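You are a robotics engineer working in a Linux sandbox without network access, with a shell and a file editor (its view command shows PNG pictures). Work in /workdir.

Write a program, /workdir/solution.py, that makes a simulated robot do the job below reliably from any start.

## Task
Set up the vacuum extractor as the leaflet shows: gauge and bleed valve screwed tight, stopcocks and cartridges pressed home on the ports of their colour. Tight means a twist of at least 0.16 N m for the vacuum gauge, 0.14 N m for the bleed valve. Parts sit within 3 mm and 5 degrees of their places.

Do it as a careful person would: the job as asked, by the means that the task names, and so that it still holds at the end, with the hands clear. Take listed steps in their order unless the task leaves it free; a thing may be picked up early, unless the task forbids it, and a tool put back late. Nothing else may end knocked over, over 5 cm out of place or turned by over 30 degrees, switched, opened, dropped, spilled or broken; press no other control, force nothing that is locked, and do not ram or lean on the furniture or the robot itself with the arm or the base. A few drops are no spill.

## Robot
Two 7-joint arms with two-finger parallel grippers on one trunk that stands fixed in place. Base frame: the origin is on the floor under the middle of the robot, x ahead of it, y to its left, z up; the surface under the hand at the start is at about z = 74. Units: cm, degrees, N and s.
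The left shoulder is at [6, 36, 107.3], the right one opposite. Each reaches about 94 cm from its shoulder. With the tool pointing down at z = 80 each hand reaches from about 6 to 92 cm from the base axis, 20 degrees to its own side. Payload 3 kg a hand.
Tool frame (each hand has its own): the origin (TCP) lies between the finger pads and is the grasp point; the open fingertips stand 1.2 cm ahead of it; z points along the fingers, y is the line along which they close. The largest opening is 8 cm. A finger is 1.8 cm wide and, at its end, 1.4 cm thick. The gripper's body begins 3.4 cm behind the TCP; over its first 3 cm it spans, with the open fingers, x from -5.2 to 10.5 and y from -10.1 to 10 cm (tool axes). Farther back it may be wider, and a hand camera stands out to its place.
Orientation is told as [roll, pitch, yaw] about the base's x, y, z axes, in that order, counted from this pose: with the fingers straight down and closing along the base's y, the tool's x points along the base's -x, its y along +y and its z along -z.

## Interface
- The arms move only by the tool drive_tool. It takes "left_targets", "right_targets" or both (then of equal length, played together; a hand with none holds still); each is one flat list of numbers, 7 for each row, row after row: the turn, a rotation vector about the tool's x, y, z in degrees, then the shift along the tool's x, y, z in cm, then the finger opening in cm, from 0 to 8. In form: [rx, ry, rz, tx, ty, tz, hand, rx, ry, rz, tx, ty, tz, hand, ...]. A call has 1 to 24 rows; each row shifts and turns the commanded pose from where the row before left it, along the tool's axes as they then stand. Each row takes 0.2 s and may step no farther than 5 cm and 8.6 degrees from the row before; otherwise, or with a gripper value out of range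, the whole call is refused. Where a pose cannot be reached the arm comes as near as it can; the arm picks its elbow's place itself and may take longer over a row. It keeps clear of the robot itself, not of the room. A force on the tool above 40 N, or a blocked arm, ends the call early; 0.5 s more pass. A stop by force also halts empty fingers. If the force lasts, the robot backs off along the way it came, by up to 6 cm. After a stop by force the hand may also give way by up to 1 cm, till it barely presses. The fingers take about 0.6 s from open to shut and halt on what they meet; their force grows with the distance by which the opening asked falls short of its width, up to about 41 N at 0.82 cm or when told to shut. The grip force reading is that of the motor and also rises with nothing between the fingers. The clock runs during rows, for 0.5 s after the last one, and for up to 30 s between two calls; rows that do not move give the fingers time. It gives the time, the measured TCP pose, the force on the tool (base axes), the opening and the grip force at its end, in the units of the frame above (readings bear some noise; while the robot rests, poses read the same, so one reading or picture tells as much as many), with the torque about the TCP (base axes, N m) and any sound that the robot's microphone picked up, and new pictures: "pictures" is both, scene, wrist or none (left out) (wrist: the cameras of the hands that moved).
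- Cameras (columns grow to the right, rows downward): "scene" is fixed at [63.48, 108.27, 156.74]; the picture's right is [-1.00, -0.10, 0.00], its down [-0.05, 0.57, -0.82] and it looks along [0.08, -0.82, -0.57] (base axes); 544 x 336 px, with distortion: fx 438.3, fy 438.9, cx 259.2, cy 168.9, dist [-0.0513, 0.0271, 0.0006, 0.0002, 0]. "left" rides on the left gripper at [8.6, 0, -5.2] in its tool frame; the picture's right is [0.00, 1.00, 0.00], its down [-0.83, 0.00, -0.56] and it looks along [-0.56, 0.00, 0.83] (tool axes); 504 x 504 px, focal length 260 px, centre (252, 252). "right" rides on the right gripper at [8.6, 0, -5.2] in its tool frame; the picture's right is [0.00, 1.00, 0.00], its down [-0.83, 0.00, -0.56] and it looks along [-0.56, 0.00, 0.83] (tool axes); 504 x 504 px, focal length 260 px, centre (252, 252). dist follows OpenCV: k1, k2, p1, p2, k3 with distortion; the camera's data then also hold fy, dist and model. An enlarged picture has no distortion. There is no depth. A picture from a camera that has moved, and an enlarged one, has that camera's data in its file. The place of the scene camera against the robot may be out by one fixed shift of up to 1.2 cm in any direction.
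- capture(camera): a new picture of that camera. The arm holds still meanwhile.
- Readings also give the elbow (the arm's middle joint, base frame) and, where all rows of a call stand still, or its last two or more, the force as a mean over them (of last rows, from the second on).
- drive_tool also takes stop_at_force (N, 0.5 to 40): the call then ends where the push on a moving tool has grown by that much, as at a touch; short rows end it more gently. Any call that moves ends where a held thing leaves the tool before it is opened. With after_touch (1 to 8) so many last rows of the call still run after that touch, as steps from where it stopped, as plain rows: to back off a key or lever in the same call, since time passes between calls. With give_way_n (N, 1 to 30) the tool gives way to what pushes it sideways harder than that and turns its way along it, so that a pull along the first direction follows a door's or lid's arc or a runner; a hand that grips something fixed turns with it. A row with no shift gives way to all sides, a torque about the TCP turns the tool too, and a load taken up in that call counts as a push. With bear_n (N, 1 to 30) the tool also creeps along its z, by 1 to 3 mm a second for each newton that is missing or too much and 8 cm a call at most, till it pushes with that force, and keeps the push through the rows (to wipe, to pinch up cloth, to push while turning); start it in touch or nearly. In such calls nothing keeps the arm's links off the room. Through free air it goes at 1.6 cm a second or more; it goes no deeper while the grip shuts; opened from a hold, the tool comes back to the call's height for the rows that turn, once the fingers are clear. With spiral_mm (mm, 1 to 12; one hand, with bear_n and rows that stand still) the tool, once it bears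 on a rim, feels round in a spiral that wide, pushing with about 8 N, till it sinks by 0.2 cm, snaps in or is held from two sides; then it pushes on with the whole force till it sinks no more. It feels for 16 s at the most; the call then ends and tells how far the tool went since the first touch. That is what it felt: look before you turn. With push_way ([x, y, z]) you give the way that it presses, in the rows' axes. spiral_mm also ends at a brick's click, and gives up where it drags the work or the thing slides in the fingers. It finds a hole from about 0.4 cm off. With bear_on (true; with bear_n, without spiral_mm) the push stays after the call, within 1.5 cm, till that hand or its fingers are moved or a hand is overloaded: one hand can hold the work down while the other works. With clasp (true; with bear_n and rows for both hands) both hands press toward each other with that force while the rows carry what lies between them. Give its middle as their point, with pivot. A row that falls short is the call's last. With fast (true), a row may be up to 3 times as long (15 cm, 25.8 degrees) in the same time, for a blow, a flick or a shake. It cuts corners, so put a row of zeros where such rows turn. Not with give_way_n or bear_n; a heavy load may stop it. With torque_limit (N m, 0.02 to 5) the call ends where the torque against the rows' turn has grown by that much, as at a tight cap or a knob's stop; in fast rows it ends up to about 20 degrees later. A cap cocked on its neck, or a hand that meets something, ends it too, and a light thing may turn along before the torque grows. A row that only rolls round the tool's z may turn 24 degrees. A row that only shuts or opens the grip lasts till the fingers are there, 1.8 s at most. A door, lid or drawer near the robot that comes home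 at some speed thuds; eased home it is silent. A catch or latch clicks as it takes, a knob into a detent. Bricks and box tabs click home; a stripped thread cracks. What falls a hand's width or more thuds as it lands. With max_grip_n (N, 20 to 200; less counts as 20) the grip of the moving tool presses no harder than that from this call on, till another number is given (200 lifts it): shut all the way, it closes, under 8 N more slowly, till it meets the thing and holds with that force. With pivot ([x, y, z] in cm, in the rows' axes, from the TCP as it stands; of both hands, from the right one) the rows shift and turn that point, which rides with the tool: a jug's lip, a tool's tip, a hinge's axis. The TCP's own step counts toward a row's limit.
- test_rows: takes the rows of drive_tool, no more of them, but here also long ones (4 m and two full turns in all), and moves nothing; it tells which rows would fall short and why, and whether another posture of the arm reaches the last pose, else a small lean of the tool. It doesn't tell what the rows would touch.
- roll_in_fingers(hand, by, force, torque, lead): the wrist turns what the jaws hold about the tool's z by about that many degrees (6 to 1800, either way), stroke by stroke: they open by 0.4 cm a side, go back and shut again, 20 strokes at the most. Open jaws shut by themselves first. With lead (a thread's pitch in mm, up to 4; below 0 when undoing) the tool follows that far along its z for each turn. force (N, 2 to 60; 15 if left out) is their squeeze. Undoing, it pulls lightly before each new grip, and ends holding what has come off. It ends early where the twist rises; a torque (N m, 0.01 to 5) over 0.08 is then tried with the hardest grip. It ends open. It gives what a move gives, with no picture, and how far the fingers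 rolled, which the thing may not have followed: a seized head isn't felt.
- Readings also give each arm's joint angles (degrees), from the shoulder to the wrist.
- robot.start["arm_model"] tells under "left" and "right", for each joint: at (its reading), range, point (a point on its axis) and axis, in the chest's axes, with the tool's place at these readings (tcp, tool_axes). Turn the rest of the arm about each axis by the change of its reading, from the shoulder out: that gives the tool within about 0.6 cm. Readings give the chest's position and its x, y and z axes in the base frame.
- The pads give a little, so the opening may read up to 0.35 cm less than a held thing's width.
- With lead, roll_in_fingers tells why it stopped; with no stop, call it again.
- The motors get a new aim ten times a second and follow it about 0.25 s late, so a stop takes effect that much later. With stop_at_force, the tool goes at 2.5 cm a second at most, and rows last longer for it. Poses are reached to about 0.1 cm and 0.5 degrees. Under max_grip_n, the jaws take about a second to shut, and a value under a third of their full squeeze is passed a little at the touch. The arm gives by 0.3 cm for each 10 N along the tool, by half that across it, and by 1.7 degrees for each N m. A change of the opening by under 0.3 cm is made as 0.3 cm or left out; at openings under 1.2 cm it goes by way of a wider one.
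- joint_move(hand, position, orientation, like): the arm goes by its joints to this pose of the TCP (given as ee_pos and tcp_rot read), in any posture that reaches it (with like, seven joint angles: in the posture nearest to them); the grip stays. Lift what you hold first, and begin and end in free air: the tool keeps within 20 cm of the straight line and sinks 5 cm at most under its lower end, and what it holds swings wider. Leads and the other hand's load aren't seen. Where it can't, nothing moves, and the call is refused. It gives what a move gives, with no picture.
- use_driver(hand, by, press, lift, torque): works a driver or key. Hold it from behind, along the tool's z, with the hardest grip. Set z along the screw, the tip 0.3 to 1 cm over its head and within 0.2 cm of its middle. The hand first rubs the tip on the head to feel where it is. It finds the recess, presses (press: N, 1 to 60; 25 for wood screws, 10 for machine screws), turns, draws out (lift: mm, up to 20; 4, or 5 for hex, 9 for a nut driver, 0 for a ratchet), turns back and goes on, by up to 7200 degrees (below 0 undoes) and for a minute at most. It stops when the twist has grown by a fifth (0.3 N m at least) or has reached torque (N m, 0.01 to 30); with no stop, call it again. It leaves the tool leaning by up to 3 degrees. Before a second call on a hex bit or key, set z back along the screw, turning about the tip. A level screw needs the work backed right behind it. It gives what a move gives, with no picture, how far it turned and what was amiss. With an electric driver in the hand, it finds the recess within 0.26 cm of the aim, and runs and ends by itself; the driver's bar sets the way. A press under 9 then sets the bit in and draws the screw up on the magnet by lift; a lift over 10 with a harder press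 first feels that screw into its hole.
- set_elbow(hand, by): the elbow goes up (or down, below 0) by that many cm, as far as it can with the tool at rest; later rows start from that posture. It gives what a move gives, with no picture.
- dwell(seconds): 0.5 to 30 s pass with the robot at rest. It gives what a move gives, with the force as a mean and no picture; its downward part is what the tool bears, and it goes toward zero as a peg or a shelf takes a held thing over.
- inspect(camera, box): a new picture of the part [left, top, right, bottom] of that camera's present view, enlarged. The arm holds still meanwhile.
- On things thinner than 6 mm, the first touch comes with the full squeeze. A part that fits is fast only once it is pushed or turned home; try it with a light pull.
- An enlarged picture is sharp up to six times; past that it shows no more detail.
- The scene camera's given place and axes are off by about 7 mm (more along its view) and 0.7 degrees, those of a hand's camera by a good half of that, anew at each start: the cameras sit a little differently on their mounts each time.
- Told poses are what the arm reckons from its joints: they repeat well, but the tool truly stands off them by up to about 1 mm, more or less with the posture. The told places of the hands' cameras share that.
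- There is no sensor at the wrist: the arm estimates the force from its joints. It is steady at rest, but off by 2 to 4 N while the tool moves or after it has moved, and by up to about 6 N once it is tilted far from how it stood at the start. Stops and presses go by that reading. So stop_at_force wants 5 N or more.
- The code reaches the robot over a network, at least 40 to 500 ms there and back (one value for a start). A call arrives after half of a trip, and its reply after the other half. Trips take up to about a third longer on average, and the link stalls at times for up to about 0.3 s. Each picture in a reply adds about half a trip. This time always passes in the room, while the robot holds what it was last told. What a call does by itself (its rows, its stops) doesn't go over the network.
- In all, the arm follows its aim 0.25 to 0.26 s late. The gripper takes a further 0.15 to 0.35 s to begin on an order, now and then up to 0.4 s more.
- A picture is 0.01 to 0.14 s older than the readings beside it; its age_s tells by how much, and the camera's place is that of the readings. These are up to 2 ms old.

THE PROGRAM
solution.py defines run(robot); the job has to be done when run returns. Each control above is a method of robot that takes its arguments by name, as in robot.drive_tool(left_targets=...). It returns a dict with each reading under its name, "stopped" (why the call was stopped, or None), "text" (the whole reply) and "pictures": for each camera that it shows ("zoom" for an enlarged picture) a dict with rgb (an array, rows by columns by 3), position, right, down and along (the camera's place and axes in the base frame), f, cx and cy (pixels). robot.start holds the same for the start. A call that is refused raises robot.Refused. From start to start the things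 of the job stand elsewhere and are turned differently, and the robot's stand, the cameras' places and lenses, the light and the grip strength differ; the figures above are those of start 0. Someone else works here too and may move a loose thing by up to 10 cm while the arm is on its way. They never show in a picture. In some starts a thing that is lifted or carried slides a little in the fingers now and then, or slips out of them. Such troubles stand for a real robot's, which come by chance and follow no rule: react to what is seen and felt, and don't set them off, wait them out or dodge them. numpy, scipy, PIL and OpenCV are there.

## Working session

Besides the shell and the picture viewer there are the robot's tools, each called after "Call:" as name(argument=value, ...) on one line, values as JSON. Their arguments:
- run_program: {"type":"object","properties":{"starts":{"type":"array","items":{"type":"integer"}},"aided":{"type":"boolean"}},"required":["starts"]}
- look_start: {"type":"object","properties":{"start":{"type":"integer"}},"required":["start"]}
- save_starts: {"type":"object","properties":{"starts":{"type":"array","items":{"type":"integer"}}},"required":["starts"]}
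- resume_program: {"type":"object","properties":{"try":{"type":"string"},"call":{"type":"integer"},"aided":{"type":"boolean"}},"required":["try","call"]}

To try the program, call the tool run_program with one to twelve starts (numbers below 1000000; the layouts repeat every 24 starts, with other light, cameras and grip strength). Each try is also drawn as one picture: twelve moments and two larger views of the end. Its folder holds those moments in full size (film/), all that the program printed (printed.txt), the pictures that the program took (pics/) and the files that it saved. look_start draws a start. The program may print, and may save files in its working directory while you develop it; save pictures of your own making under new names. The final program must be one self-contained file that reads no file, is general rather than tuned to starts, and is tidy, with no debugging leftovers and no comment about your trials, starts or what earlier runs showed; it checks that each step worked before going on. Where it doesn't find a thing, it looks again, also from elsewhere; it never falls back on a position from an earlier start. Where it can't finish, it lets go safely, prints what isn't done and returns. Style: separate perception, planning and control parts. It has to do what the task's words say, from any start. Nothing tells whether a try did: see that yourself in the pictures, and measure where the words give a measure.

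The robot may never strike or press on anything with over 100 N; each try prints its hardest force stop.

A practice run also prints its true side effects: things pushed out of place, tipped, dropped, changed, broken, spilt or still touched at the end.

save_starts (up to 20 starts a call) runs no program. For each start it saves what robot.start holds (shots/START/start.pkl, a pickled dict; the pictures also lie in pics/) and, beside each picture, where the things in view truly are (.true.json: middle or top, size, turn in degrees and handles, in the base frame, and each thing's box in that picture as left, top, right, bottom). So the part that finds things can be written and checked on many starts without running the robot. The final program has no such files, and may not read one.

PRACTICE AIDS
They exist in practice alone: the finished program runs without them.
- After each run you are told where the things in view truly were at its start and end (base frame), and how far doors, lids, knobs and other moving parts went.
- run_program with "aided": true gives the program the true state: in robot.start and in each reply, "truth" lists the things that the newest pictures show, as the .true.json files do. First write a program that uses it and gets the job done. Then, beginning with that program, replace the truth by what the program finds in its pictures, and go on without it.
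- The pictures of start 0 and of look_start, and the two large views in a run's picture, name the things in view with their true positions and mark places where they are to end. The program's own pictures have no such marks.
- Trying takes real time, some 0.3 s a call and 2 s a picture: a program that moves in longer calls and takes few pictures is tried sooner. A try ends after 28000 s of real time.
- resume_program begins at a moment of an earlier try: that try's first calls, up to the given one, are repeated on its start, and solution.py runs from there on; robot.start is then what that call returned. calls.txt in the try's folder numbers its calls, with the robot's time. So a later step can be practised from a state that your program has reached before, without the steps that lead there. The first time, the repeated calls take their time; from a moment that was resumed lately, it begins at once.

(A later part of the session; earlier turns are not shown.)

```bash
cd /workdir && cat src/2_perception.py
```

```text
# ======================================================================
# Perception
# ======================================================================

class View:
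    """A picture with its camera, and the things known to stand in the way."""

    def __init__(self, picture, correction, screens=()):
        self.rgb = picture["rgb"]
        self.smooth = cv2.GaussianBlur(self.rgb.astype(np.float32), (0, 0), 0.8)
        self.told = camera_pose(picture)
        self.pose = self.told @ correction
        self.focal = picture["f"]
        self.centre = np.array([picture["cx"], picture["cy"]]) - 0.5
        self.size = np.array(self.rgb.shape[1::-1])
        self.screens = list(screens)
        self.fields = {}

    @property
    def eye(self):
        return self.pose[:3, 3]

    def project(self, points):
        local = (points - self.eye) @ self.pose[:3, :3]
        return self.centre + self.focal * local[..., :2] / np.maximum(local[..., 2:], 0.1)

    def normals(self, points, tangents):
        along = self.project(points + 0.01 * tangents) - self.project(points)
        along /= np.linalg.norm(along, axis=-1, keepdims=True) + 1e-12
        return np.stack([-along[..., 1], along[..., 0]], -1)

    def scale(self, point):
        """Pixels per cm at a point."""
        return self.focal / max(1.0, (point - self.eye) @ self.pose[:3, 2])

    def shows(self, points):
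        pixels = self.project(points)
        shown = ((pixels > 3) & (pixels < self.size - 4)).all(1)
        for shape, pose in self.screens:
            back = inv(pose)
            shown &= ~shape.hides(apply(back, points), apply(back, self.eye), 0.04)
        return shown

    def edges(self, shape, pose):
        """The edge points of a shape that show in this picture, with their tangents."""
        points, tangents = shape.edges(apply(inv(pose), self.eye))
        points, tangents = apply(pose, points), tangents @ pose[:3, :3].T
        shown = self.shows(points)
        return points[shown], tangents[shown]

    def field(self, blur=0.0):
        """Edge directions as doubled angles; the length saturates at 1 with the contrast."""
        if not self.fields:
            gx, gy = (cv2.Sobel(self.smooth, cv2.CV_32F, *order, scale=1 / 8) for order in ((1, 0), (0, 1)))
            field = np.dstack([(gx * gx - gy * gy).sum(2), (2 * gx * gy).sum(2)])
            power = np.linalg.norm(field, axis=2, keepdims=True)
            self.fields[0] = field / (power + max(6.0, 10 * float(np.median(power))))
        blur = round(2 * blur) / 2
        if blur not in self.fields:
            self.fields[blur] = cv2.GaussianBlur(self.fields[0], (0, 0), blur)
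        return self.fields[blur]

    def colours(self, points):
        """The colours at those of the points that show."""
        pixels = np.rint(self.project(points[self.shows(points)])).astype(int)
        return self.smooth[pixels[:, 1], pixels[:, 0]]


def camera_pose(picture):
    pose = frame(*picture["position"])
    axes = np.column_stack([picture["right"], picture["down"], picture["along"]])
    pose[:3, :3] = Rotation.from_matrix(axes).as_matrix()
    return pose


def sweep(view, shape, pose, shifts, blur, most=160):
    """How well the picture's edges agree with the shape, for each shift of its pose."""
    points, tangents = view.edges(shape, pose)
    if len(points) < 8:
        return np.zeros(len(shifts))
    some = np.unique(np.linspace(0, len(points) - 1, most).astype(int))
    points, tangents = points[some], tangents[some]
    axes = view.pose[:3, :3]
    local, offsets = np.float32((points - view.eye) @ axes), np.float32(shifts @ axes)
    zoom = np.float32(view.focal) / np.maximum(offsets[:, 2:] + local[:, 2], np.float32(0.1))
    u, v = ((offsets[:, k:k + 1] + local[:, k]) * zoom + np.float32(view.centre[k]) for k in (0, 1))
    seen = cv2.remap(view.field(blur), u, v, cv2.INTER_LINEAR).reshape(len(shifts), -1)
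    return seen @ np.float32(doubled(view.normals(points, tangents))).ravel() / len(points)


def doubled(directions):
    return np.c_[directions[:, 0] ** 2 - directions[:, 1] ** 2, 2 * directions.prod(1)]


def candidates(view, shape, poses, spans, step, count=1, axes=np.eye(3)[:2]):
    """Those of the poses, each shifted along two axes within the spans, that agree best with the picture."""
    ranges = (np.arange(-round(span / step), round(span / step) + 1) * step for span in spans)
    shifts = np.stack(np.meshgrid(*ranges), -1).reshape(-1, 2) @ axes
    blur = 0.45 * step * view.scale(poses[0][:3, 3])
    scores = np.array([sweep(view, shape, pose, shifts, blur) for pose in poses])
    found = []
    for _ in range(count):
        row, column = np.unravel_index(scores.argmax(), scores.shape)
        found.append(moved(poses[row], shifts[column]))
        alike = [apart(pose, poses[row])[1] < 10 for pose in poses]
        scores[np.ix_(alike, np.linalg.norm(shifts - shifts[column], axis=1) < 2.5 * step)] = -1
    return found


def spun(pose, angles):
    """The pose turned about the upright through its origin, by each of the angles."""
    return [frame(*pose[:3, 3], angle) @ frame(*-pose[:3, 3]) @ pose for angle in angles]


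def edge_offsets(view, pixels, normals, reach):
    """Where the picture's edge lies along each normal (pixels), and its contrast."""
    steps = np.arange(-reach - 1, reach + 1.01, 0.5)
    profile = 0
    for side in (-2, 0, 2):
        spots = pixels[:, None] + steps[:, None] * normals[:, None] + side * (normals[:, None, ::-1] * (-1, 1))
        profile = profile + cv2.remap(view.smooth, spots.astype(np.float32), None, cv2.INTER_CUBIC,
                                      borderMode=cv2.BORDER_REPLICATE) / 3
    slope = np.linalg.norm(profile[:, 2:] - profile[:, :-2], axis=2)
    before, middle, after, steps = slope[:, :-2], slope[:, 1:-1], slope[:, 2:], steps[2:-2]
    merit = np.where((middle >= before) & (middle > after), middle, 0) * np.exp(-(steps / reach) ** 2)
    best = (np.arange(len(pixels)), merit.argmax(1))
    bend = np.minimum(before[best] - 2 * middle[best] + after[best], -1e-6)
    offsets = steps[best[1]] + np.clip(0.25 * (before[best] - after[best]) / bend, -0.5, 0.5)
    return offsets, np.where(merit[best] > 0, middle[best], 0)


def edge_equations(view, shape, pose, reach, frames):
    """Weighted linear equations for the small motions, in the frames, that lay the shape on the picture."""
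    points, tangents = view.edges(shape, pose)
    if len(points) == 0:
        return np.zeros((0, 6 * len(frames))), np.zeros(0)
    normals = view.normals(points, tangents)
    offsets, contrast = edge_offsets(view, view.project(points), normals, reach)
    weight = np.sqrt(np.clip((contrast - 1.5) / 8, 0, 1) / (1 + (offsets / max(0.6, reach / 4)) ** 2))
    local = (points - view.eye) @ view.pose[:3, :3]
    pull = np.c_[normals, -(normals * local[:, :2]).sum(1) / local[:, 2]] * (view.focal / local[:, 2:])
    pull = pull @ view.pose[:3, :3].T
    columns = []
    for about in frames:
        columns += [pull @ about[:3, :3], np.cross(points - about[:3, 3], pull) @ about[:3, :3] * np.pi / 180]
    weight /= EDGE_NOISE
    return np.hstack(columns) * weight[:, None], offsets * weight


def twist(motion):
    return frame(*motion[:3]) @ turn(*motion[3:])


# The error of one edge point in pixels, allowing for neighbours that err alike.
EDGE_NOISE = 2.5
# How far a pose is trusted: along x, y, z and about x, y, z.
STANDING = (3, 3, 0.06, 0.1, 0.1, 20)
FREE = (3, 3, 1, 3, 3, 20)


def fit(views, shape, guess, trust, slack=0.25, about=None):
    """The pose that lays the shape's edges on the pictures', from a guess that is off by up to the slack."""
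    about = upright(guess) if about is None else about
    prior = np.diag(1 / np.array(trust, float))
    motion, pose = np.zeros(6), guess
    for share in (1, 1, 0.6, 0.6, 0.3, 0.3, 0.15, 0.1, 0, 0):
        blocks = [edge_equations(view, shape, pose, max(2.5, share * slack * view.scale(pose[:3, 3])),
                                 [about @ frame(*motion[:3])]) for view in views]
        matrix = np.vstack([block[0] for block in blocks] + [prior])
        wanted = np.concatenate([block[1] for block in blocks] + [-prior @ motion])
        motion = motion + np.linalg.lstsq(matrix, wanted, rcond=None)[0]
        pose = about @ twist(motion) @ inv(about) @ guess
    return pose


def agreement(views, shape, pose):
    """The share, roughly, of the shape's edges that the pictures bear out."""
    marks = []
    for view in views:
        points, tangents = view.edges(shape, pose)
        if len(points):
            seen = cv2.remap(view.field(), np.float32(view.project(points))[None], None, cv2.INTER_LINEAR)[0]
            marks.append((seen * doubled(view.normals(points, tangents))).sum(1))
    count = sum(map(len, marks))
    return float(np.concatenate(marks).sum() / max(count, 30)) if count else 0.0


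def standing(pose):
    return frame(*pose[:2, 3], BENCH, yaw_of(pose))


def best_fit(view, shape, guesses, trust, slack, about=None):
    """The agreement and the pose of the best fit; the first guess has the benefit of the doubt."""
    poses = [fit([view], shape, guess, trust, slack, about) for guess in guesses]
    marks = [agreement([view], shape, pose) for pose in poses]
    best = np.argmax(np.add(marks, 0.05 * (np.arange(len(marks)) == 0)))
    return marks[best], poses[best]


def fit_standing(view, shape, pose):
    """Agreement and pose of a thing that stands on the bench within about 2 cm of a pose."""
    pose = standing(pose)
    rough = candidates(view, shape, spun(pose, range(-5, 6)), (2, 2), 0.2)[0]
    return best_fit(view, shape, [pose, rough], STANDING, 0.25)


def fit_held(view, shape, pose, tool):
    """Agreement and pose of a part that may have slid and swung between the pads."""
    swung = [tool @ turn(0, angle, 0) @ inv(tool) @ pose for angle in np.arange(-15, 15.1, 1.5)]
    rough = candidates(view, shape, swung, (0.8, 1.4), 0.08, 3, tool[:3, [0, 2]].T)
    return best_fit(view, shape, [pose, *rough], (0.15, 0.05, 0.15, 0.5, 2, 1.5), 0.15, tool)


def search_bench(view, shape, middle, spans):
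    """Where on the bench a thing that faces the robot shows best: (agreement, pose), the best first."""
    found = []
    for rough in candidates(view, shape, spun(frame(*middle, BENCH), range(-170, -9, 4)), spans, 0.55, 12):
        near = candidates(view, shape, spun(rough, np.arange(-4, 4.1, 1.33)), (0.6, 0.6), 0.15)
        found.append(best_fit(view, shape, near, (3, 3, 0.2, 0.2, 0.2, 20), 0.3))
    return sorted(found, key=lambda entry: -entry[0])


def calibrate(groups, shape, poses):
    """The correction of a hand camera's mount, from groups of views of one standing thing.

    The views of a group differ only by a turn of the wrist. The poses are the thing's as each
    view shows it by the told mount. Gives the correction and the thing's pose.
    """
    views = [view for group in groups for view in group]
    seen = [inv(view.told) @ pose for view, pose in zip(views, poses)]
    corners = np.array(list(itertools.product((-8, 8), (-3, 3), (0, 6))), float)
    start = frame(*np.mean([pose[:2, 3] for pose in poses], 0), BENCH, yaw_of(poses[0]))
    trust = np.r_[[0.6] * 3, [0.6] * 3, 5, 5, 0.01, 0.1, 0.1, 20, ([0.04] * 3 + [0.06] * 3) * len(groups)]
    values = np.zeros(len(trust))
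    for reach in (None, None, 8, 5, 4, 3, 2.5, 2.5, 2.5):
        correction, pose = twist(values[:6]), start @ twist(values[6:12])
        matrix, wanted = [np.diag(1 / trust)], [-values / trust]
        for index, group in enumerate(groups):
            columns = np.r_[:12, 12 + 6 * index:18 + 6 * index]
            there = pose @ twist(values[columns[12:]])
            for view in group:
                view.pose = view.told @ correction
                frames = [view.pose, there, there]
                if reach is None:
                    shown = apply(view.pose @ seen[views.index(view)], corners)
                    block, error = point_equations(apply(there, corners), shown, frames)
                else:
                    block, error = edge_equations(view, shape, there, reach, frames)
                rows = np.zeros((len(error), len(values)))
                rows[:, columns] = block * np.repeat([-1, 1, 1], 6)
                matrix.append(rows)
                wanted.append(error)
        values = values + np.linalg.lstsq(np.vstack(matrix), np.concatenate(wanted), rcond=None)[0]
    return twist(values[:6]), start @ twist(values[6:12])


def point_equations(points, targets, frames):
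    """Linear equations for the small motions, in the frames, that bring points onto targets."""
    pull, spots = np.tile(np.eye(3), (len(points), 1)) / 0.15, np.repeat(points, 3, 0)
    columns = []
    for about in frames:
        columns += [pull @ about[:3, :3], np.cross(spots - about[:3, 3], pull) @ about[:3, :3] * np.pi / 180]
    return np.hstack(columns), (targets - points).ravel() / 0.15


HUES = {"red": 2, "yellow": 46, "green": 145, "blue": 225}


def colour_name(colours):
    """The name of the strong colour that most of the samples have, or None."""
    if len(colours) == 0:
        return None
    hsv = cv2.cvtColor(np.float32(colours)[None] / 255, cv2.COLOR_RGB2HSV)[0]
    strong = (hsv[:, 1] > 0.42) & (hsv[:, 2] > 0.1)
    votes = {name: np.mean(strong & (np.abs(wrap(hsv[:, 0] - hue)) < 25)) for name, hue in HUES.items()}
    name = max(votes, key=votes.get)
    return name if votes[name] > 0.4 else None


def ring_colour(view, pose, x, z, radius):
    return colour_name(view.colours(apply(pose, Shape().ring(x, 0, z, radius).points)))
```

```bash
cd /workdir && cat src/3_planning.py src/4_control.py
```

```text
# ======================================================================
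# Planning
# ======================================================================

SIGN = {"left": 1, "right": -1}
# The hands keep short of this x, behind which the leaflet leans on the wall.
BACK = 94.0


def split(tool, side):
    """A tool's orientation as a lean (rotation vector) after a yaw, counted within the wrist's range."""
    axis = np.cross((0, 0, -1), tool[:3, 2])
    lean = axis * np.degrees(np.arcsin(min(1, np.linalg.norm(axis)))) / max(np.linalg.norm(axis), 1e-9)
    middle = -85 * SIGN[side]
    return np.r_[lean, middle + wrap(yaw_of(turn(*-lean) @ tool @ FINGERS_DOWN) - middle)]


def between(start, goal, side, step, angle=8.0):
    """Tool poses along the straight way, without the start."""
    first, last = (np.r_[pose[:3, 3], split(pose, side)] for pose in (start, goal))
    span = last - first
    count = int(np.ceil(max(np.linalg.norm(span[:3]) / step, np.linalg.norm(span[3:]) / angle, 1)))
    return [frame(*values[:3]) @ turn(*values[3:6]) @ tool_at((0, 0, 0), values[6])
            for values in np.linspace(first, last, count + 1)[1:]]


def route(start, goal, side, body, things, floor, margin=1.5):
    """Tool poses from start to goal that carry the body's points (tool frame) over the floor and the things."""
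    poses = [start] + between(start, goal, side, 3.0)
    clouds = [apply(pose, body) for pose in poses]
    needed = np.array([pose[2, 3] + max(lift_over(points, things, margin), floor - points[:, 2].min())
                       for pose, points in zip(poses, clouds)])
    needed = np.max([needed, np.r_[needed[1:], 0], np.r_[0, needed[:-1]]], axis=0)
    heights = np.minimum(np.maximum.accumulate(needed), np.maximum.accumulate(needed[::-1])[::-1])
    poses = [raised(pose, height - pose[2, 3]) for pose, height in zip(poses, heights)]
    return [poses[0], *poses, poses[-1], goal, goal]


def lift_over(points, things, margin):
    """How far the points must rise to pass over the things."""
    lift = 0
    for thing in things:
        level = inv(upright(thing.pose))
        corners, local = apply(level @ thing.pose, thing.shape.corners), apply(level, points)
        low, high = corners.min(0) - margin, corners.max(0) + margin
        over = ((local > low) & (local < high))[:, :2].all(1)
        if over.any():
            lift = max(lift, high[2] - local[over, 2].min())
    return lift


def reach_margin(tool, side):
    """How much farther the arm could stretch; below 0 where the pose is beyond the arm or the wrist."""
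    arm = tool[:3, 3] - 20.7 * tool[:3, 2] - (6, 36 * SIGN[side], 107.3)
    along = arm @ tool[:3, 2]
    stretch = np.hypot(np.linalg.norm(arm - along * tool[:3, 2]) - 8.8, along)
    wrist = SIGN[side] * (split(tool, side)[3] - np.degrees(np.arctan2(arm[1], arm[0])))
    return min(71.9 - stretch, (wrist + 195) / 3, (80 - wrist) / 3)


def clearance(points, things, enough=3.0):
    """The least distance, up to enough, of the points from the bench and the things."""
    least = min(enough, points[:, 2].min() - BENCH, (BACK + 0.3 * (points[:, 2] - BENCH) - points[:, 0]).min())
    for thing in things:
        local = apply(inv(thing.pose), points)
        low, high = thing.shape.bounds
        near = local[((local > low - least) & (local < high + least)).all(1)]
        if len(near) and least > 0:
            least = min(least, thing.shape.distance(near))
    return least


def hand_points(opening):
    """The gripper's skin, closely spaced near the fingers."""
    fine, coarse = hand_shape(opening).skin(0.5), hand_shape(opening).skin(1.5)
    return np.vstack([fine[fine[:, 2] > -5], coarse[coarse[:, 2] <= -5]])


def pose_cost(tool, side, hand, things, rise):
    """How ill suited a tool pose is, with the way up from it; infinite where it is no option."""
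    margin = min(reach_margin(tool, side), reach_margin(raised(tool, rise), side))
    if margin < 0.8:
        return np.inf
    room = clearance(apply(tool, hand), things, 1.0)
    if room < 0.12:
        return np.inf
    return 1 / room + 2 * max(0, 3.5 - margin) + abs(split(tool, side)[3] + 60 * SIGN[side]) / 200


# For each part: the height of the TCP over its foot, the yaws of the hand against it, and whether it may lean.
ANY_YAW = range(0, 360, 10)
GRIPS = {"rack": (9.4, (0, 90, 180, 270), False), "lid": (4.72, (90, 270), False),
         "tube": (9.55, ANY_YAW, True), "gauge": (3.1, ANY_YAW, False), "valve": (3.25, ANY_YAW, False),
         "stopcock": (4.08, ANY_YAW, False), "cartridge": (6.2, ANY_YAW, True)}
# These sit alike however they are turned about their axis.
ROUND = ("tube", "cartridge")


def plan_place(kind, grip, seat, side, things):
    """The cost and the tool pose that put a part, held at grip (in the tool frame), on its seat."""
    hand = hand_points(WIDTH[kind] + 0.7)
    tools = [seat @ turn(0, 0, spin) @ inv(grip) for spin in (ANY_YAW if kind in ROUND else (0,))]
    return min(((pose_cost(tool, side, hand, things, 8), tool) for tool in tools), key=lambda entry: entry[0])


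def plan_pick(part, seat, side, things):
    """The tool pose, in the part's frame, from which the part can be taken and put on its seat."""
    height, yaws, may_lean = GRIPS[part.kind]
    hand = hand_points(WIDTH[part.kind] + 0.9)
    options = []
    for lean in (0, 10, -10, 20, -20, 30, -30) if may_lean else (0,):
        holds = [tool_at((0, 0, height), yaw, lean) for yaw in yaws]
        costs = [pose_cost(part.pose @ hold, side, hand, things, 8) + max(lean, -1.5 * lean) / 5 for hold in holds]
        for index in np.argsort(costs)[:1 if part.kind in ROUND else None]:
            if costs[index] < min([cost for cost, _ in options], default=np.inf):
                placing = plan_place(part.kind, inv(holds[index]), seat, side, things)[0]
                options.append((costs[index] + placing, holds[index]))
    cost, hold = min(options, key=lambda entry: entry[0], default=(np.inf, None))
    if np.isinf(cost):
        raise Trouble(f"no room or reach to take the {part} to its place")
    return hold


def tank_grip(tank_pose):
    """The tool pose that takes the tank by the middle of its front wall."""
    return tank_pose @ tool_at((0, -3.9, TANK_RIM - 0.8))


def outline_gap(tank_pose, points):
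    """The least level distance of the points from the tank's outline."""
    out = np.abs(apply(inv(tank_pose), points)[:, :2]) - (12.2, 4.2)
    return np.linalg.norm(np.maximum(out, 0), axis=1).min(initial=np.inf)


def plan_tank(tank, things, stopcocks):
    """A place near the tank's own where both hands reach its ports and that leaves room at the stopcocks."""
    start = upright(tank.pose)
    others = np.vstack([apply(thing.pose, thing.shape.skin(1.0)) for thing in things])
    hand = hand_shape(2.1).skin(1.0)
    hand = hand[hand[:, 2] > -9]
    hands = [[apply(part.pose @ tool_at((0, 0, GRIPS["stopcock"][0]), yaw), hand) for yaw in (-20, 20, 160, 200)]
             for part in stopcocks]

    def effort(place):
        margin = min(reach_margin(tool_at(apply(place, (x, 0, 22)), -60 * SIGN[side]), side)
                     for side, x in (("right", PORTS[0]), ("left", BOSSES["valve"])))
        distance, angle = apart(start, place)
        return 15 * max(0, 2.8 - margin) + (distance > 0) * 8 + distance + angle / 10

    def hindrance(place):
        if not all(any(outline_gap(place, points) > 0.8 for points in options) for options in hands):
            return np.inf
        if place is start:
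            return 0
        if outline_gap(place, others) < 1.8:
            return np.inf
        way = between(tank_grip(start), tank_grip(place), "left", 1.5)
        return 3 * max(lift_over(apply(tool, base), things, 1.2) for tool in way)

    base = apply(inv(tank_grip(np.eye(4))), Shape().rectangle(12.2, 4.2, 0).points)
    places = [start] + [frame(x, y, start[2, 3], yaw) for x in range(58, 80) for y in range(-6, 17)
                        for yaw in range(-110, -60, 10)]
    best, least = start, np.inf
    for cost, place in sorted(zip(map(effort, places), places), key=lambda entry: entry[0]):
        if cost > least:
            break
        cost += hindrance(place)
        if cost < least:
            best, least = place, cost
    return best


# ======================================================================
# Control
# ======================================================================

class Arm:
    """One arm with its gripper and camera."""

    def __init__(self, robot, side, readings):
        self.robot, self.side, self.readings = robot, side, readings
        self.jaws, self.load, self.heard = 8.0, [], ""
        self.mount = frame(8.6, 0, -5.2) @ turn(0, -34.1, 0) @ turn(0, 0, 90)
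        self.correction = np.eye(4)

    def read(self, name):
        return np.array(self.readings[f"{self.side}_{name}"], float)

    @property
    def pose(self):
        pose = frame(*self.read("ee_pos"))
        pose[:3, :3] = Rotation.from_euler("xyz", self.read("tcp_rot"), degrees=True).as_matrix()
        return pose @ FINGERS_DOWN

    @property
    def opening(self):
        return float(self.read("opening"))

    def holds(self, thing):
        return self.jaws == 0 and -0.45 < self.opening - WIDTH[thing.kind] < 0.25

    def call(self, control, **arguments):
        """Gives the reason why the call was stopped, or None."""
        reply = getattr(self.robot, control)(**arguments)
        self.readings.update(reply)
        self.heard += str(reply.get("heard", ""))
        return reply["stopped"]

    def drive(self, rows, **options):
        """Plays the rows; tells whether they were stopped."""
        for first in range(0, len(rows), 24):
            targets = [float(value) for row in rows[first:first + 24] for value in (*row, self.jaws)]
            stopped = self.call("drive_tool", **{f"{self.side}_targets": targets}, **options)
            for thing in self.load:
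                if not self.holds(thing):
                    raise Trouble(f"the {thing} slipped from the fingers")
            if stopped:
                return True
        return False

    def feel(self, *goals, step=4.0, **options):
        """Moves through the poses; tells whether something stopped the hand."""
        poses = [self.pose]
        for goal in goals:
            poses += between(poses[-1], goal, self.side, step)
        steps = [inv(before) @ after for before, after in zip(poses, poses[1:])]
        return self.drive([np.r_[rotvec(one), one[:3, 3]] for one in steps], **options)

    def move(self, *goals, **options):
        if self.feel(*goals, **options):
            raise Trouble(f"the {self.side} hand met something on its way")

    def rise(self, height, step=1.5):
        self.move(*[raised(self.pose, height)] * 2, step=step)

    def grip(self, opening):
        self.jaws = float(np.clip(opening, 0, 8))
        self.drive([np.zeros(6)] * 6)

    def screw(self, lead, torque):
        """Turns what the fingers hold clockwise, stroke by stroke; tells whether the twist reached the torque."""
        for _ in range(5):
            stopped = self.call("roll_in_fingers", hand=self.side, by=1080, force=15, torque=torque, lead=lead)
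            self.jaws = min(8.0, self.opening)
            if stopped:
                return "rose to the torque" in stopped
        return False

    def look(self, points=None, screens=()):
        """A picture of the hand's camera, enlarged round the points."""
        box = [0, 0, 504, 504]
        if points is not None:
            local = apply(inv(self.pose @ self.mount @ self.correction), points)
            pixels = np.clip(252 + 260 * local[:, :2] / np.maximum(local[:, 2:], 1), 0, 504)
            half = np.clip(np.ptp(pixels, axis=0).max() / 2 + 10, 42, 252)
            middle = np.clip((pixels.min(0) + pixels.max(0)) / 2, half, 504 - half)
            box = [int(value) for value in (*middle - half, *middle + half)]
        picture = self.robot.inspect(camera=self.side, box=box)["pictures"]["zoom"]
        return View(picture, self.correction, [(hand_shape(self.opening), self.pose), *screens])
```

```bash
cd /workdir && cat src/5_job.py
```

```text
# ======================================================================
# The job
# ======================================================================

STANDS = {"left": ("tank", "rack", "tube holder", "fitting holder"),
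          "right": ("lid", "stopcock holder", "cartridge holder")}
# The agreement from which one picture is enough to tell where a thing stands.
SURE = {"tank": 0.42, "rack": 0.62, "lid": 0.68, "tube holder": 0.45, "fitting holder": 0.5,
        "stopcock holder": 0.64, "cartridge holder": 0.6}
# How far a part goes down from the mouth of its seat, and how much of that may be left once it has entered.
DEPTH = {"rack": (TANK_RIM - TANK_FLOOR, 0.25), "tube": (RACK_SHELF - RACK_BASE, 0.3), "lid": (LID_UNDERSIDE, 0.25),
         "gauge": (STEM, 0.7), "valve": (STEM, 0.88), "stopcock": (0.7, 0.4), "cartridge": (0.7, 0.4)}
# Lead in mm and the wrist's twist, which lies above the part's by the friction of the joint.
THREADS = {"gauge": (1.0, 0.34), "valve": (2.0, 0.27)}


class Job:
    def __init__(self, robot):
        readings = dict(robot.start)
        self.left, self.right = (Arm(robot, side, readings) for side in SIGN)
        self.things, self.named, self.ports = [], {}, {}

    def others(self, *things):
        left_out = [part for thing in things for part in thing.family]
        return [thing for thing in self.things if thing not in left_out]

    # ---- getting about

    def travel(self, arm, goal):
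        self.park(self.right if arm is self.left else self.left)
        self.follow_route(arm, goal)

    def park(self, arm):
        rest = tool_at((52, 42 * SIGN[arm.side], 110), -30 * SIGN[arm.side])
        if apart(arm.pose, rest)[0] > 2:
            self.follow_route(arm, rest)

    def follow_route(self, arm, goal):
        body = np.vstack([hand_shape(max(arm.jaws, arm.opening)).skin(1.2)]
                         + [apply(part.local, part.shape.skin(1.0)) for part in arm.load])
        far = np.linalg.norm((goal - arm.pose)[:2, 3]) > 5
        floor = BENCH + (TANK_RIM + 1.5 if far else 0)
        arm.move(*route(arm.pose, goal, arm.side, body, self.others(*arm.load), floor))

    # ---- looking

    def view(self, arm, thing, points):
        return arm.look(points, [(other.shape, other.pose) for other in self.others(thing)])

    def search(self, arm, things, middle, spans):
        """Looks for standing things round a place, from one viewpoint after another."""
        sightings, sign = {thing: [] for thing in things}, SIGN[arm.side]
        x, y = np.clip(middle[0] - 2, 55, 71), sign * np.clip(sign * middle[1], 6, 45)
        for dx, dy, yaw in ((0, 0, 0), (-4, 7, -50), (-7, -3, 35), (-8, 4, -120)):
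            self.travel(arm, tool_at((x + dx, y + sign * dy, 109), sign * yaw, 15))
            view = arm.look(None, [(part.shape, part.pose) for part in arm.load])
            for thing, earlier in list(sightings.items()):
                mark, pose = search_bench(view, thing.whole, middle, spans)[0]
                if mark > SURE[thing.kind] or any(mark > 0.3 and apart(pose, seen)[0] < 1.5 for seen in earlier):
                    thing.pose = standing(pose)
                    del sightings[thing]
                earlier.append(pose)
            if not sightings:
                return view
        raise Trouble(f"the {next(iter(sightings))} is not to be found")

    def survey(self, arm, target):
        """Finds the things on the arm's side and calibrates its camera on one of them."""
        things = [Thing(kind, np.eye(4)) for kind in STANDS[arm.side]]
        for thing in things:
            for kind, place in STOCK.get(thing.kind, ()):
                Thing(kind, frame(*place), thing)
        view = self.search(arm, things, (73, 19 * SIGN[arm.side]), (22, 28))
        self.named.update((thing.kind, thing) for thing in things)
        self.things += [part for thing in things for part in thing.family]
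        target = self.named[target]
        for _ in range(3):
            if self.calibrate(arm, target):
                break
            self.search(arm, [target], target.pose[:2, 3], (13, 13))
        else:
            raise Trouble(f"the {arm.side} camera could not be calibrated")
        view.pose = view.told @ arm.correction
        for thing in things:
            if thing is not target:
                thing.pose = fit_standing(view, thing.whole, thing.pose)[1]

    def calibrate(self, arm, thing):
        groups, poses = [], []
        for height, yaws in ((24, (0, -90, -180)), (16, (-180, -90))):
            groups.append([])
            for yaw in yaws:
                self.travel(arm, tool_at(thing.pose[:3, 3] + (0, 0, height), yaw * SIGN[arm.side]))
                view = arm.look()
                rough = candidates(view, thing.shape, spun(thing.pose, range(-4, 5)), (2.4, 2.4), 0.2)[0]
                groups[-1].append(view)
                poses.append(fit([view], thing.shape, rough, (3, 3, 1, 1, 1, 20), 0.4))
                if agreement([view], thing.shape, poses[-1]) < 0.5:
                    return False
        correction, pose = calibrate(groups, thing.shape, poses)
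        if min(agreement([view], thing.shape, pose) for group in groups for view in group) < 0.5:
            return False
        arm.correction, thing.pose = correction, pose
        return True

    def locate(self, arm, thing):
        """Measures where a thing stands, with all that it bears; tells whether it shows near its known place."""
        whole = thing.whole
        view = self.view(arm, thing, apply(thing.pose, whole.corners * (1.1, 1.3, 1)))
        mark, pose = fit_standing(view, whole, thing.pose)
        if mark > 0.45:
            thing.pose = fit([view], feet_shape(), pose, STANDING) if thing.kind == "tank" and not thing.load else pose
        return mark, view

    def sight(self, arm, thing, viewpoint):
        """Measures a standing thing from a viewpoint, given in its frame; looks farther if it has been moved."""
        for _ in range(3):
            self.travel(arm, upright(thing.pose) @ viewpoint)
            before = thing.pose
            mark, view = self.locate(arm, thing)
            if mark < 0.45:
                self.search(arm, [thing], thing.pose[:2, 3], (13, 13))
                raise Moved(f"the {thing} has been moved")
            if apart(before, thing.pose)[0] < 1.2:
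                return view
        raise Trouble(f"the {thing} does not keep its place")

    def measure(self, arm, part):
        """Measures from close by where a part stands on what bears it."""
        view = self.view(arm, part, apply(part.pose, part.shape.corners))
        mark, part.pose = best_fit(view, part.shape, [part.pose], (0.3, 0.3, 0.03, 0.3, 0.3, 2), 0.15)
        return mark, view

    def measure_held(self, arm, part):
        view = self.view(arm, part, apply(part.pose, part.shape.corners + (0, 0, -0.5)))
        mark, part.pose = fit_held(view, part.shape, part.pose, arm.pose)
        return mark, view

    def measure_seat(self, arm, base, mouth):
        """Measures from close by where the base lies round the mouth of a seat."""
        spot = base.pose @ mouth
        view = self.view(arm, base, apply(spot, Shape().ring(0, 0, 0, 2.5).points))
        mark, base.pose = best_fit(view, base.whole, [base.pose], (0.3, 0.3, 0.02, 0.05, 0.05, 0.2), 0.15, upright(spot))
        return mark, view

    def measure_seated(self, arm, part):
        view = self.view(arm, part, apply(part.pose, part.shape.corners))
        mark, part.pose = best_fit(view, part.shape, [part.pose], (0.3, 0.3, 0.15, 2, 2, 5), 0.25)
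        return mark, view

    def read_colours(self, arm, holder, z, radius):
        for yaw in (90, 130, 50, 90):
            try:
                view = self.sight(arm, holder, tool_at((0, -2, 20), yaw, 15))
            except Moved:
                continue
            for part in holder.load:
                part.colour = ring_colour(view, part.pose, 0, z, radius)
            if {part.colour for part in holder.load} == set(COLOURS):
                return
        raise Trouble(f"the colours in the {holder} are not clear")

    def read_ports(self, arm, lid):
        for yaw in (90, 130, 50, 90):
            try:
                view = self.sight(arm, lid, tool_at((0, 0, 19), yaw))
            except Moved:
                continue
            brass, black = (view.colours(apply(lid.pose, Shape().ring(x, 0, BOSS_TOP, 0.86).points)).sum()
                            for x in BOSSES.values())
            if black > brass:
                lid.pose = lid.pose @ turn(0, 0, 180)
            self.ports = {ring_colour(view, lid.pose, x, LID_TOP, 0.95): x for x in PORTS}
            if set(self.ports) == set(COLOURS):
                return
        raise Trouble("the colours of the ports are not clear")

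    # ---- handling

    def draw_tank(self):
        """Draws the tank to where both hands reach all its ports."""
        arm, tank = self.left, self.named["tank"]
        place = plan_tank(tank, self.others(tank), self.named["stopcock holder"].load)
        if apart(place, tank.pose)[0] < 1.5:
            return
        arm.jaws = 2.4
        self.sight(arm, tank, raised(tank_grip(np.eye(4)), 9))
        hold = tank_grip(upright(tank.pose))
        arm.move(raised(hold, 2.5))
        arm.move(hold, step=1, stop_at_force=8)
        arm.grip(0)
        tank.put(tank.pose, arm)
        goal = place @ inv(tank.local)
        arm.move(raised(arm.pose, 0.9), step=0.3)
        body = apply(tank.local, tank.shape.skin(1.0))
        arm.move(*route(raised(hold, 0.9), raised(goal, 0.9), "left", body, self.others(tank), BENCH, 1.2), step=1.5)
        arm.move(raised(goal, 0.5))
        arm.move(raised(arm.pose, -0.9), step=0.2)
        tank.put(place, None)
        arm.grip(2.4)
        self.sight(arm, tank, raised(tank_grip(np.eye(4)), 9))

    def take(self, arm, part, seat):
        stand = part.root
        hold = plan_pick(part, seat, arm.side, self.others(part))
        arm.jaws = min(8, WIDTH[part.kind] + 1.1)
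        over = inv(stand.pose) @ part.pose @ hold
        self.sight(arm, stand, raised(over, max(8, 15 - over[2, 3])))
        if stand is not part:
            arm.move(*[raised(part.pose @ hold, 3.5)] * 2)
            if self.measure(arm, part)[0] < 0.3:
                raise Trouble(f"the {part} is not in its place")
        goal = upright(part.pose) @ hold
        arm.move(raised(goal, 2.2))
        arm.move(goal, step=1, stop_at_force=7)
        arm.grip(0)
        part.put(part.pose, arm)
        arm.rise(4, 1.0)

    def bring(self, arm, part, base, seat):
        """Carries the part over its seat; gives the seat, turned as the part is to meet it."""
        height = DEPTH[part.kind][0] + 2
        tank = base.root
        tool = plan_place(part.kind, part.local, base.pose @ seat, arm.side, self.others(part))[1]
        seat = inv(base.pose) @ tool @ part.local
        self.sight(arm, tank, raised(inv(tank.pose) @ tool, height) @ frame(-7 if base is tank else 0))
        if base is tank:
            self.travel(arm, raised(base.pose @ seat @ inv(part.local), height))
        self.measure_held(arm, part)
        if base is not tank:
            self.measure_seat(arm, base, raised(seat, DEPTH[part.kind][0]))
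        return seat

    def insert(self, arm, part, base, seat, grope):
        depth, allowed = DEPTH[part.kind]
        goal = base.pose @ seat @ inv(part.local)
        arm.move(raised(goal, depth + 0.5))
        arm.heard = ""
        arm.feel(raised(goal, -0.3), step=0.5, stop_at_force=6)
        if grope and (arm.pose - goal)[2, 3] > allowed:
            arm.drive([np.zeros(6)] * 2, bear_n=8, spiral_mm=3, push_way=(-arm.pose[2, :3]).tolist())
            arm.feel(raised(arm.pose, (goal - arm.pose)[2, 3] - 0.3), step=0.5, stop_at_force=6)
        left = (arm.pose - goal)[2, 3]
        if left > allowed:
            arm.rise(depth + 1 - left)
            raise Trouble(f"the {part} stopped {left:.1f} cm short of its seat")

    def press_home(self, arm, part):
        for force in (20, 30):
            if "snap" not in arm.heard:
                arm.feel(raised(arm.pose, -2.4), step=0.15, stop_at_force=force)
        if "snap" not in arm.heard:
            raise Trouble(f"the {part} did not snap home")

    def install(self, arm, part, base, seat):
        misses = 0
        for _ in range(7):
            try:
                if part.carrier is not arm:
                    self.take(arm, part, base.pose @ seat)
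                seat = self.bring(arm, part, base, seat)
                misses += 1
                self.insert(arm, part, base, seat, misses > 1)
                if part.kind in ("stopcock", "cartridge"):
                    self.press_home(arm, part)
                part.put(base.pose @ seat, base)
                if part.kind not in THREADS:
                    arm.grip(WIDTH[part.kind] + 0.7)
                elif not arm.screw(*THREADS[part.kind]):
                    raise Trouble(f"the {part} does not get tight")
                arm.rise(4)
                mark = self.measure_seated(arm, part)[0]
                distance, angle = apart(seat, part.local)
                if mark < 0.3 or distance > 0.3:
                    raise Trouble(f"the {part} does not sit as it should")
                part.local = frame(*part.local[:2, 3], seat[2, 3], yaw_of(part.local)) if base.kind == "tank" else seat
                return
            except Moved as trouble:
                print(trouble)
            except Trouble as trouble:
                print(trouble)
                self.recover(arm, part)
        raise Trouble(f"the {part} could not be fitted")

    def recover(self, arm, part):
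        if not (part.carrier is arm and arm.holds(part)):
            raise Trouble("lost")

    # ---- the leaflet's steps

    def steps(self):
        left, right, named = self.left, self.right, self.named
        yield "survey right", lambda: (self.survey(right, "lid"), self.read_ports(right, named["lid"]))
        yield "survey left", lambda: self.survey(left, "rack")
        tank, rack, lid = named["tank"], named["rack"], named["lid"]
        yield "tank", self.draw_tank
        yield "rack", lambda: self.install(left, rack, tank, frame(0, 0, TANK_FLOOR))
        for x in sorted(PORTS, key=abs):
            yield "tube", lambda: self.install(left, max(named["tube holder"].load, key=lambda tube: reach_margin(
                tool_at(tube.pose[:3, 3]), "left")), rack, frame(x, 0, RACK_BASE))
        yield "tank", self.draw_tank
        yield "lid", lambda: self.install(right, lid, tank, frame(0, 0, TANK_RIM - LID_UNDERSIDE))
        for kind, x in BOSSES.items():
            part = next(thing for thing in self.things if thing.kind == kind)
            yield kind, lambda: self.install(left, part, lid, frame(x, 0, BOSS_TOP - STEM))
        for kind, z, ring in (("stopcock", 3.7, (3.48, 0.46)), ("cartridge", 6.5, (5.7, 0.8))):
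            yield "colours", lambda: self.read_colours(right, named[kind + " holder"], *ring)
            for colour, x in self.ports.items():
                part = next(thing for thing in self.things if (thing.kind, thing.colour) == (kind, colour))
                yield f"{colour} {kind}", lambda: self.install(right, part, lid, frame(x, 0, z))
        yield "park", lambda: self.park(right)
```

```bash
cd /workdir && cat devtail.py body.py exp.sh dev.py show.py st2py.py
```

```text
# ---------------------------------------------------------------- dev only
import pickle as _pk, traceback as _tb, time as _time
LOG = []; NCALL = [0]
def say(arm, tag=''):
    r = arm.readings; h = arm.side
    print(tag, 'call', NCALL[0], 't', r['time'], r[h+'_ee_pos'], r[h+'_tcp_rot'], 'F', r[h+'_ft_force'], 'Tz', r[h+'_wrist_torque'][2], 'o', r[h+'_opening'], r[h+'_finger_force'], (r.get('stopped') or '')[:110], arm.heard)
def keep(view, tag, items=()):
    LOG.append(dict(tag=tag, rgb=cv2.imencode('.jpg', view.rgb, [1, 97, cv2.IMWRITE_JPEG_SAMPLING_FACTOR, cv2.IMWRITE_JPEG_SAMPLING_FACTOR_444])[1].ravel(), told=view.told, pose=view.pose, f=view.focal, centre=view.centre, screens=[(s.solids, p) for s, p in view.screens],
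                    marks=[view.project(view.edges(s, p)[0]) for s, p in items], poses=[p for s, p in items], call=NCALL[0]))
def ps(p): return '(%.2f %.2f %.2f | yaw %.2f tilt %.2f)' % (*p[:3, 3], yaw_of(p), tilt_of(p))
def dump(): _pk.dump(LOG, open('log.pkl', 'wb'))
def _wrap(name):
    f = getattr(Job, name)
    def g(self, arm, thing, *a, **k):
        before = thing.pose.copy()
        out = f(self, arm, thing, *a, **k)
        mark, view = out
        d = inv(arm.pose if name == 'measure_held' else upright(before))
        ch = (d @ thing.pose)[:3, 3] - (d @ before)[:3, 3]
        print('  [%d] %s %s %.2f %s change %s rot %s' % (len(LOG), name, thing, mark, ps(thing.pose), ch.round(2), rotvec(d @ thing.pose @ inv(before) @ inv(d)).round(2)))
        keep(view, f'{name} {thing}', [(thing.whole, thing.pose)]); LOG[-1]['tool'] = arm.pose; LOG[-1]['before'] = before
        return out
    setattr(Job, name, g)
for _n in ('locate', 'measure', 'measure_held', 'measure_seat', 'measure_seated'): _wrap(_n)
_sb = search_bench
def search_bench(view, shape, middle, spans):
    r = _sb(view, shape, middle, spans)
    print('  [%d] search %.2f %s next %.2f' % (len(LOG), r[0][0], ps(r[0][1]), max([b for b, Q in r if apart(Q, r[0][1])[0] > 1] + [0])))
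    keep(view, 'search', [(shape, r[0][1])]); return r
_cal = calibrate
def calibrate(groups, shape, poses):
    c, P = _cal(groups, shape, poses)
    print('  calib', c[:3, 3].round(2), rotvec(c).round(2), ps(P), [round(agreement([v], shape, P), 2) for g in groups for v in g]); return c, P
_call = Arm.call
def _c(self, control, **a):
    s = _call(self, control, **a)
    if s or control != 'drive_tool' or self.readings.get('heard'): say(self, '    ' + control[:5] + ' ' + str({k: v for k, v in a.items() if 'targets' not in k and k != 'hand'}) + ' ' + str(self.readings.get('fingers rolled', '') if control != 'drive_tool' else ''))
    self.readings.pop('heard', None)
    return s
Arm.call = _c
_ins = Job.insert
def _i(self, arm, part, base, seat, grope):
    try: _ins(self, arm, part, base, seat, grope)
    finally: print('    inserted', ps(inv(base.pose @ seat) @ part.pose), 'lean %.0f' % np.linalg.norm(split(arm.pose, arm.side)[:3]), 'yaw %.0f' % split(arm.pose, arm.side)[3], 'o', arm.opening)
Job.insert = _i
class Counted:
    def __init__(s, robot): s.r = robot; s.start = robot.start; s.Refused = robot.Refused
    def __getattr__(s, n):
        def f(**k): NCALL[0] += 1; return getattr(s.r, n)(**k)
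        return f
def save_state(J, name='state.pkl'):
    idx = lambda c: J.things.index(c) if c in J.things else (c.side if c is not None else None)
    _pk.dump(dict(things=[(t.kind, t.colour, t.pose, idx(t.carrier)) for t in J.things], corr=[J.left.correction, J.right.correction], jaws=[J.left.jaws, J.right.jaws], ports=J.ports), open(name, 'wb'))
def load_state(J, S):
    J.things = [Thing(k, np.array(p)) for k, c, p, i in S['things']]
    for t, (k, c, p, i) in zip(J.things, S['things']):
        t.colour = c
        if i is not None: t.put(np.array(p), getattr(J, i) if isinstance(i, str) else J.things[i])
        if k in sum(STANDS.values(), ()): J.named[k] = t
    J.left.correction, J.right.correction = map(np.array, S['corr']); J.left.jaws, J.right.jaws = S['jaws']; J.ports = S.get('ports', {})

def run(robot):
    J=Job(Counted(robot)); t0=_time.time()
    try:
        for i,(name,step) in enumerate(J.steps()):
            print('== %d %s call %d t %.0f real %.0f cpu %.0f'%(i,name,NCALL[0],J.left.readings['time'],_time.time()-t0,_time.process_time()))
            save_state(J,'state%d.pkl'%i); step()
        print('DONE')
    except Exception:
        print(_tb.format_exc()[-900:])
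        for arm in (J.left,J.right): say(arm,'end'); keep(arm.look(),'end')
    finally: dump()
#!/bin/sh
cat src/[1-5]_*.py devtail.py ${1:-body.py} > solution.py && python -c "import solution"
"""helpers for offline work: from dev import *"""
import glob,pickle,time
_src=''.join(open(f).read() for f in sorted(glob.glob('/workdir/src/[1-5]_*.py')))
exec(compile(_src,'solution','exec'))
from tools_montage import montage
from truth import layout
def overlay(view,items,gain=1.3,r=14):
    im=cv2.convertScaleAbs(view.rgb[...,::-1],alpha=gain)
    for shape,pose in items:
        for u in view.project(view.edges(shape,pose)[0]): cv2.circle(im,tuple((u*16).astype(int)),r,(255,0,255),-1,cv2.LINE_AA,4)
    return im
def load_view(p):
    v=View.__new__(View); v.rgb=p['rgb'] if p['rgb'].ndim==3 else cv2.imdecode(p['rgb'],1); v.smooth=cv2.GaussianBlur(v.rgb.astype(np.float32),(0,0),0.8)
    v.told,v.pose,v.focal,v.centre=p['told'],p['pose'],p['f'],p['centre']; v.size=np.array(v.rgb.shape[1::-1]); v.fields={}; v.screens=[]
    for sol,P in p['screens']:
        s=Shape(); s.solids=sol; v.screens.append((s,P))
    return v
def logs(run): return pickle.load(open(glob.glob(f'/workdir/runs/*{run}*/log.pkl')[-1],'rb'))
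import sys,pickle,cv2,re,os,glob
from tools_montage import montage
run,pat,cols,scale=sys.argv[1],sys.argv[2],int(sys.argv[3]),float(sys.argv[4])
marks=len(sys.argv)<=5
if os.path.exists('tmp/m.png'): os.remove('tmp/m.png')
L=pickle.load(open(glob.glob(f'runs/*{run}*/log.pkl')[-1],'rb'))
S=[(i,p) for i,p in enumerate(L) if re.search(pat,f"{i}:{p['tag']}")]
def draw(p):
    rgb=p['rgb'] if p['rgb'].ndim==3 else cv2.imdecode(p['rgb'],1)
    im=cv2.convertScaleAbs(rgb[...,::-1],alpha=1.3)
    for m in p.get('marks',[]) if marks else []:
        for u in m: cv2.circle(im,tuple((u*16).astype(int)),12,(255,0,255),-1,cv2.LINE_AA,4)
    return im
montage([draw(p) for i,p in S],'tmp/m.png',cols,scale,[f"{i}:{p['tag']}" for i,p in S])
import pickle,sys,numpy as np
S=pickle.load(open(sys.argv[1],'rb'))
if isinstance(S,list): S=dict(things=[(k,c,p,'left' if k=='gauge' else i) for k,c,p,i in S[:-2]],corr=S[-2:],jaws=[0,7.6])
print('STATE =',repr(dict(things=[(k,c,p.tolist(),i) for k,c,p,i in S['things']],corr=[c.tolist() for c in S['corr']],jaws=S['jaws'])))
```

```bash
cd /workdir && ls runs/017_start0 && for s in 0; do grep -n "== 1[0-9]\|== 2" runs/017_start$s/printed.txt | head -30; sed -n '/== 12/,$p' runs/017_start$s/printed.txt | cut -c1-230; done
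```

```text
calls.txt
film
film.png
log.pkl
pics
printed.txt
solution.py
state0.pkl
state1.pkl
state10.pkl
state11.pkl
state12.pkl
state13.pkl
state14.pkl
state15.pkl
state2.pkl
state3.pkl
state4.pkl
state5.pkl
state6.pkl
state7.pkl
state8.pkl
state9.pkl
13:== 2 tank call 28 t 73 real 94 cpu 21
78:== 10 gauge call 155 t 293 real 419 cpu 43
89:== 11 valve call 174 t 435 real 649 cpu 45
100:== 12 colours call 192 t 545 real 832 cpu 47
102:== 13 red stopcock call 195 t 555 real 843 cpu 48
112:== 14 yellow stopcock call 213 t 583 real 894 cpu 50
122:== 15 green stopcock call 231 t 610 real 948 cpu 53
== 12 colours call 192 t 545 real 832 cpu 47
  [58] locate stopcock holder 0.82 (74.57 -24.51 74.00 | yaw -89.41 tilt 0.02) change [ 0.04  0.04 -0.  ] rot [ 0.01  0.   -0.08]
== 13 red stopcock call 195 t 555 real 843 cpu 48
  [59] locate stopcock holder 0.82 (74.57 -24.56 74.05 | yaw -89.31 tilt 0.01) change [0.04 0.01 0.04] rot [-0.01  0.    0.1 ]
  [60] measure red stopcock 0.85 (74.59 -26.87 74.68 | yaw -90.13 tilt 0.09) change [ 0.06 -0.01  0.01] rot [ 0.07  0.03 -0.82]
  [61] locate tank 0.87 (68.75 2.20 73.98 | yaw -88.84 tilt 0.05) change [-0.2  -0.11 -0.  ] rot [0.07 0.   0.64]
  [62] measure_held red stopcock 0.71 (69.03 8.54 89.69 | yaw -89.31 tilt 1.35) change [-0.05 -0.08 -0.02] rot [ 0.36 -1.08 -0.5 ]
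  [63] measure_seat lid 0.79 (68.82 2.13 83.29 | yaw -88.79 tilt 0.05) change [-0.01  0.    0.01] rot [-0.    0.    0.12]
    drive {'stop_at_force': 6}  call 209 t 576.8 [68.69, 8.78, 91.18] [0.2, 1.3, 60.3] F [-1.1, 1.1, 0.3] Tz 0.04 o 1.11 41.1 stopped in row 4 (right hand): the force on the tool changed by as much as was asked; the commanded pose
    inserted (0.00 -0.00 0.11 | yaw -0.14 tilt 0.15) lean 1 yaw 60 o 1.11
    drive {'stop_at_force': 20}  call 210 t 579.5 [68.74, 8.79, 91.08] [0.2, 1.2, 60.3] F [-1.6, -0.1, 0.6] Tz 0.04 o 1.11 40.8 stopped in row 11 (right hand): the force on the tool changed by as much as was asked; the commanded p
  [64] measure_seated red stopcock 0.76 (68.65 8.65 87.08 | yaw -88.56 tilt 1.10) change [ 0.08 -0.03  0.09] rot [0.71 0.78 0.22]
== 14 yellow stopcock call 213 t 583 real 894 cpu 50
  [65] locate stopcock holder 0.82 (74.61 -24.54 73.97 | yaw -89.27 tilt 0.02) change [-0.01  0.03 -0.08] rot [0.01 0.01 0.04]
  [66] measure yellow stopcock 0.62 (74.52 -17.81 74.60 | yaw -88.59 tilt 0.05) change [0.01 0.   0.  ] rot [0.02 0.03 0.68]
  [67] locate tank 0.71 (68.71 2.19 73.96 | yaw -88.80 tilt 0.01) change [ 0.   -0.03 -0.01] rot [-0.04 -0.01  0.04]
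  [68] measure_held yellow stopcock 0.53 (68.98 4.94 89.69 | yaw -88.54 tilt 1.60) change [-0.13 -0.03 -0.03] rot [ 0.08 -1.59 -0.06]
  [69] measure_seat lid 0.80 (68.78 2.13 83.28 | yaw -88.76 tilt 0.01) change [ 0.   -0.01  0.  ] rot [-0.    0.   -0.01]
    drive {'stop_at_force': 6}  call 227 t 604.0 [68.75, 4.93, 91.05] [-0.1, 1.3, -19.0] F [-1.8, 0.1, 1.7] Tz -0.07 o 1.0 41.1 stopped in row 4 (right hand): the force on the tool changed by as much as was asked; the commanded po
    inserted (0.03 0.03 0.09 | yaw -0.27 tilt 0.18) lean 1 yaw -19 o 1.0
    drive {'stop_at_force': 20}  call 228 t 606.5 [68.73, 4.94, 90.94] [0.0, 1.3, -18.9] F [-2.4, -0.3, 1.1] Tz -0.03 o 1.0 41.0 stopped in row 9 (right hand): the force on the tool changed by as much as was asked; the commanded p
  [70] measure_seated yellow stopcock 0.64 (68.67 4.98 87.12 | yaw -81.84 tilt 1.21) change [-0.06 -0.05  0.14] rot [ 1.2  -0.19  6.92]
== 15 green stopcock call 231 t 610 real 948 cpu 53
  [71] locate stopcock holder 0.81 (74.60 -24.54 74.01 | yaw -89.57 tilt 0.01) change [-0.   -0.01  0.04] rot [-0.   -0.01 -0.3 ]
  [72] measure green stopcock 0.70 (74.66 -31.34 74.65 | yaw -89.89 tilt 0.06) change [0.05 0.01 0.01] rot [ 0.04  0.03 -0.32]
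    drive {}  call 239 t 622.5 [74.62, -31.34, 82.76] [0.2, 0.2, 60.0] F [-1.3, -0.2, -1.5] Tz -0.07 o 0.0 31.2 stopped in row 5 (right hand): the held thing left the tool; the commanded pose is now the measured one snap
the green stopcock slipped from the fingers
, **options)
           ~~~~~~~~~~^^^^^^^^^^^^^^^^^^^^^^^^^^^^^^^^^^^^^^^^^^^^^^^^^^^^^^^^^^^^^^
  File "solution.py", line 885, in drive
    raise Trouble(f"the {thing} slipped from the fingers")
<run_path>.Trouble: the green stopcock slipped from the fingers

During handling of the above exception, another exception occurred:

Traceback (most recent call last):
  File "solution.py", line 1310, in run
    save_state(J,'state%d.pkl'%i); step()
                                   ~~~~^^
  File "solution.py", line 1240, in <lambda>
    yield f"{colour} {kind}", lambda: self.install(right, part, lid, frame(x, 0, z))
                                      ~~~~~~~~~~~~^^^^^^^^^^^^^^^^^^^^^^^^^^^^^^^^^^
  File "solution.py", line 1212, in install
    self.recover(arm, part)
    ~~~~~~~~~~~~^^^^^^^^^^^
  File "solution.py", line 1217, in recover
    raise Trouble("lost")
<run_path>.Trouble: lost

end call 239 t 622.5 [51.9, 41.9, 110.02] [0.2, 0.0, -29.8] F [-0.2, 0.9, -2.6] Tz -0.04 o 3.92 0.2 stopped in row 5 (right hand): the held thing left the tool; the commanded pose is now the measured one 
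end call 240 t 622.5 [74.62, -31.34, 82.76] [0.2, 0.2, 60.0] F [-1.3, -0.2, -1.5] Tz -0.07 o 0.0 31.2 stopped in row 5 (right hand): the held thing left the tool; the commanded pose is now the measured one snap
```

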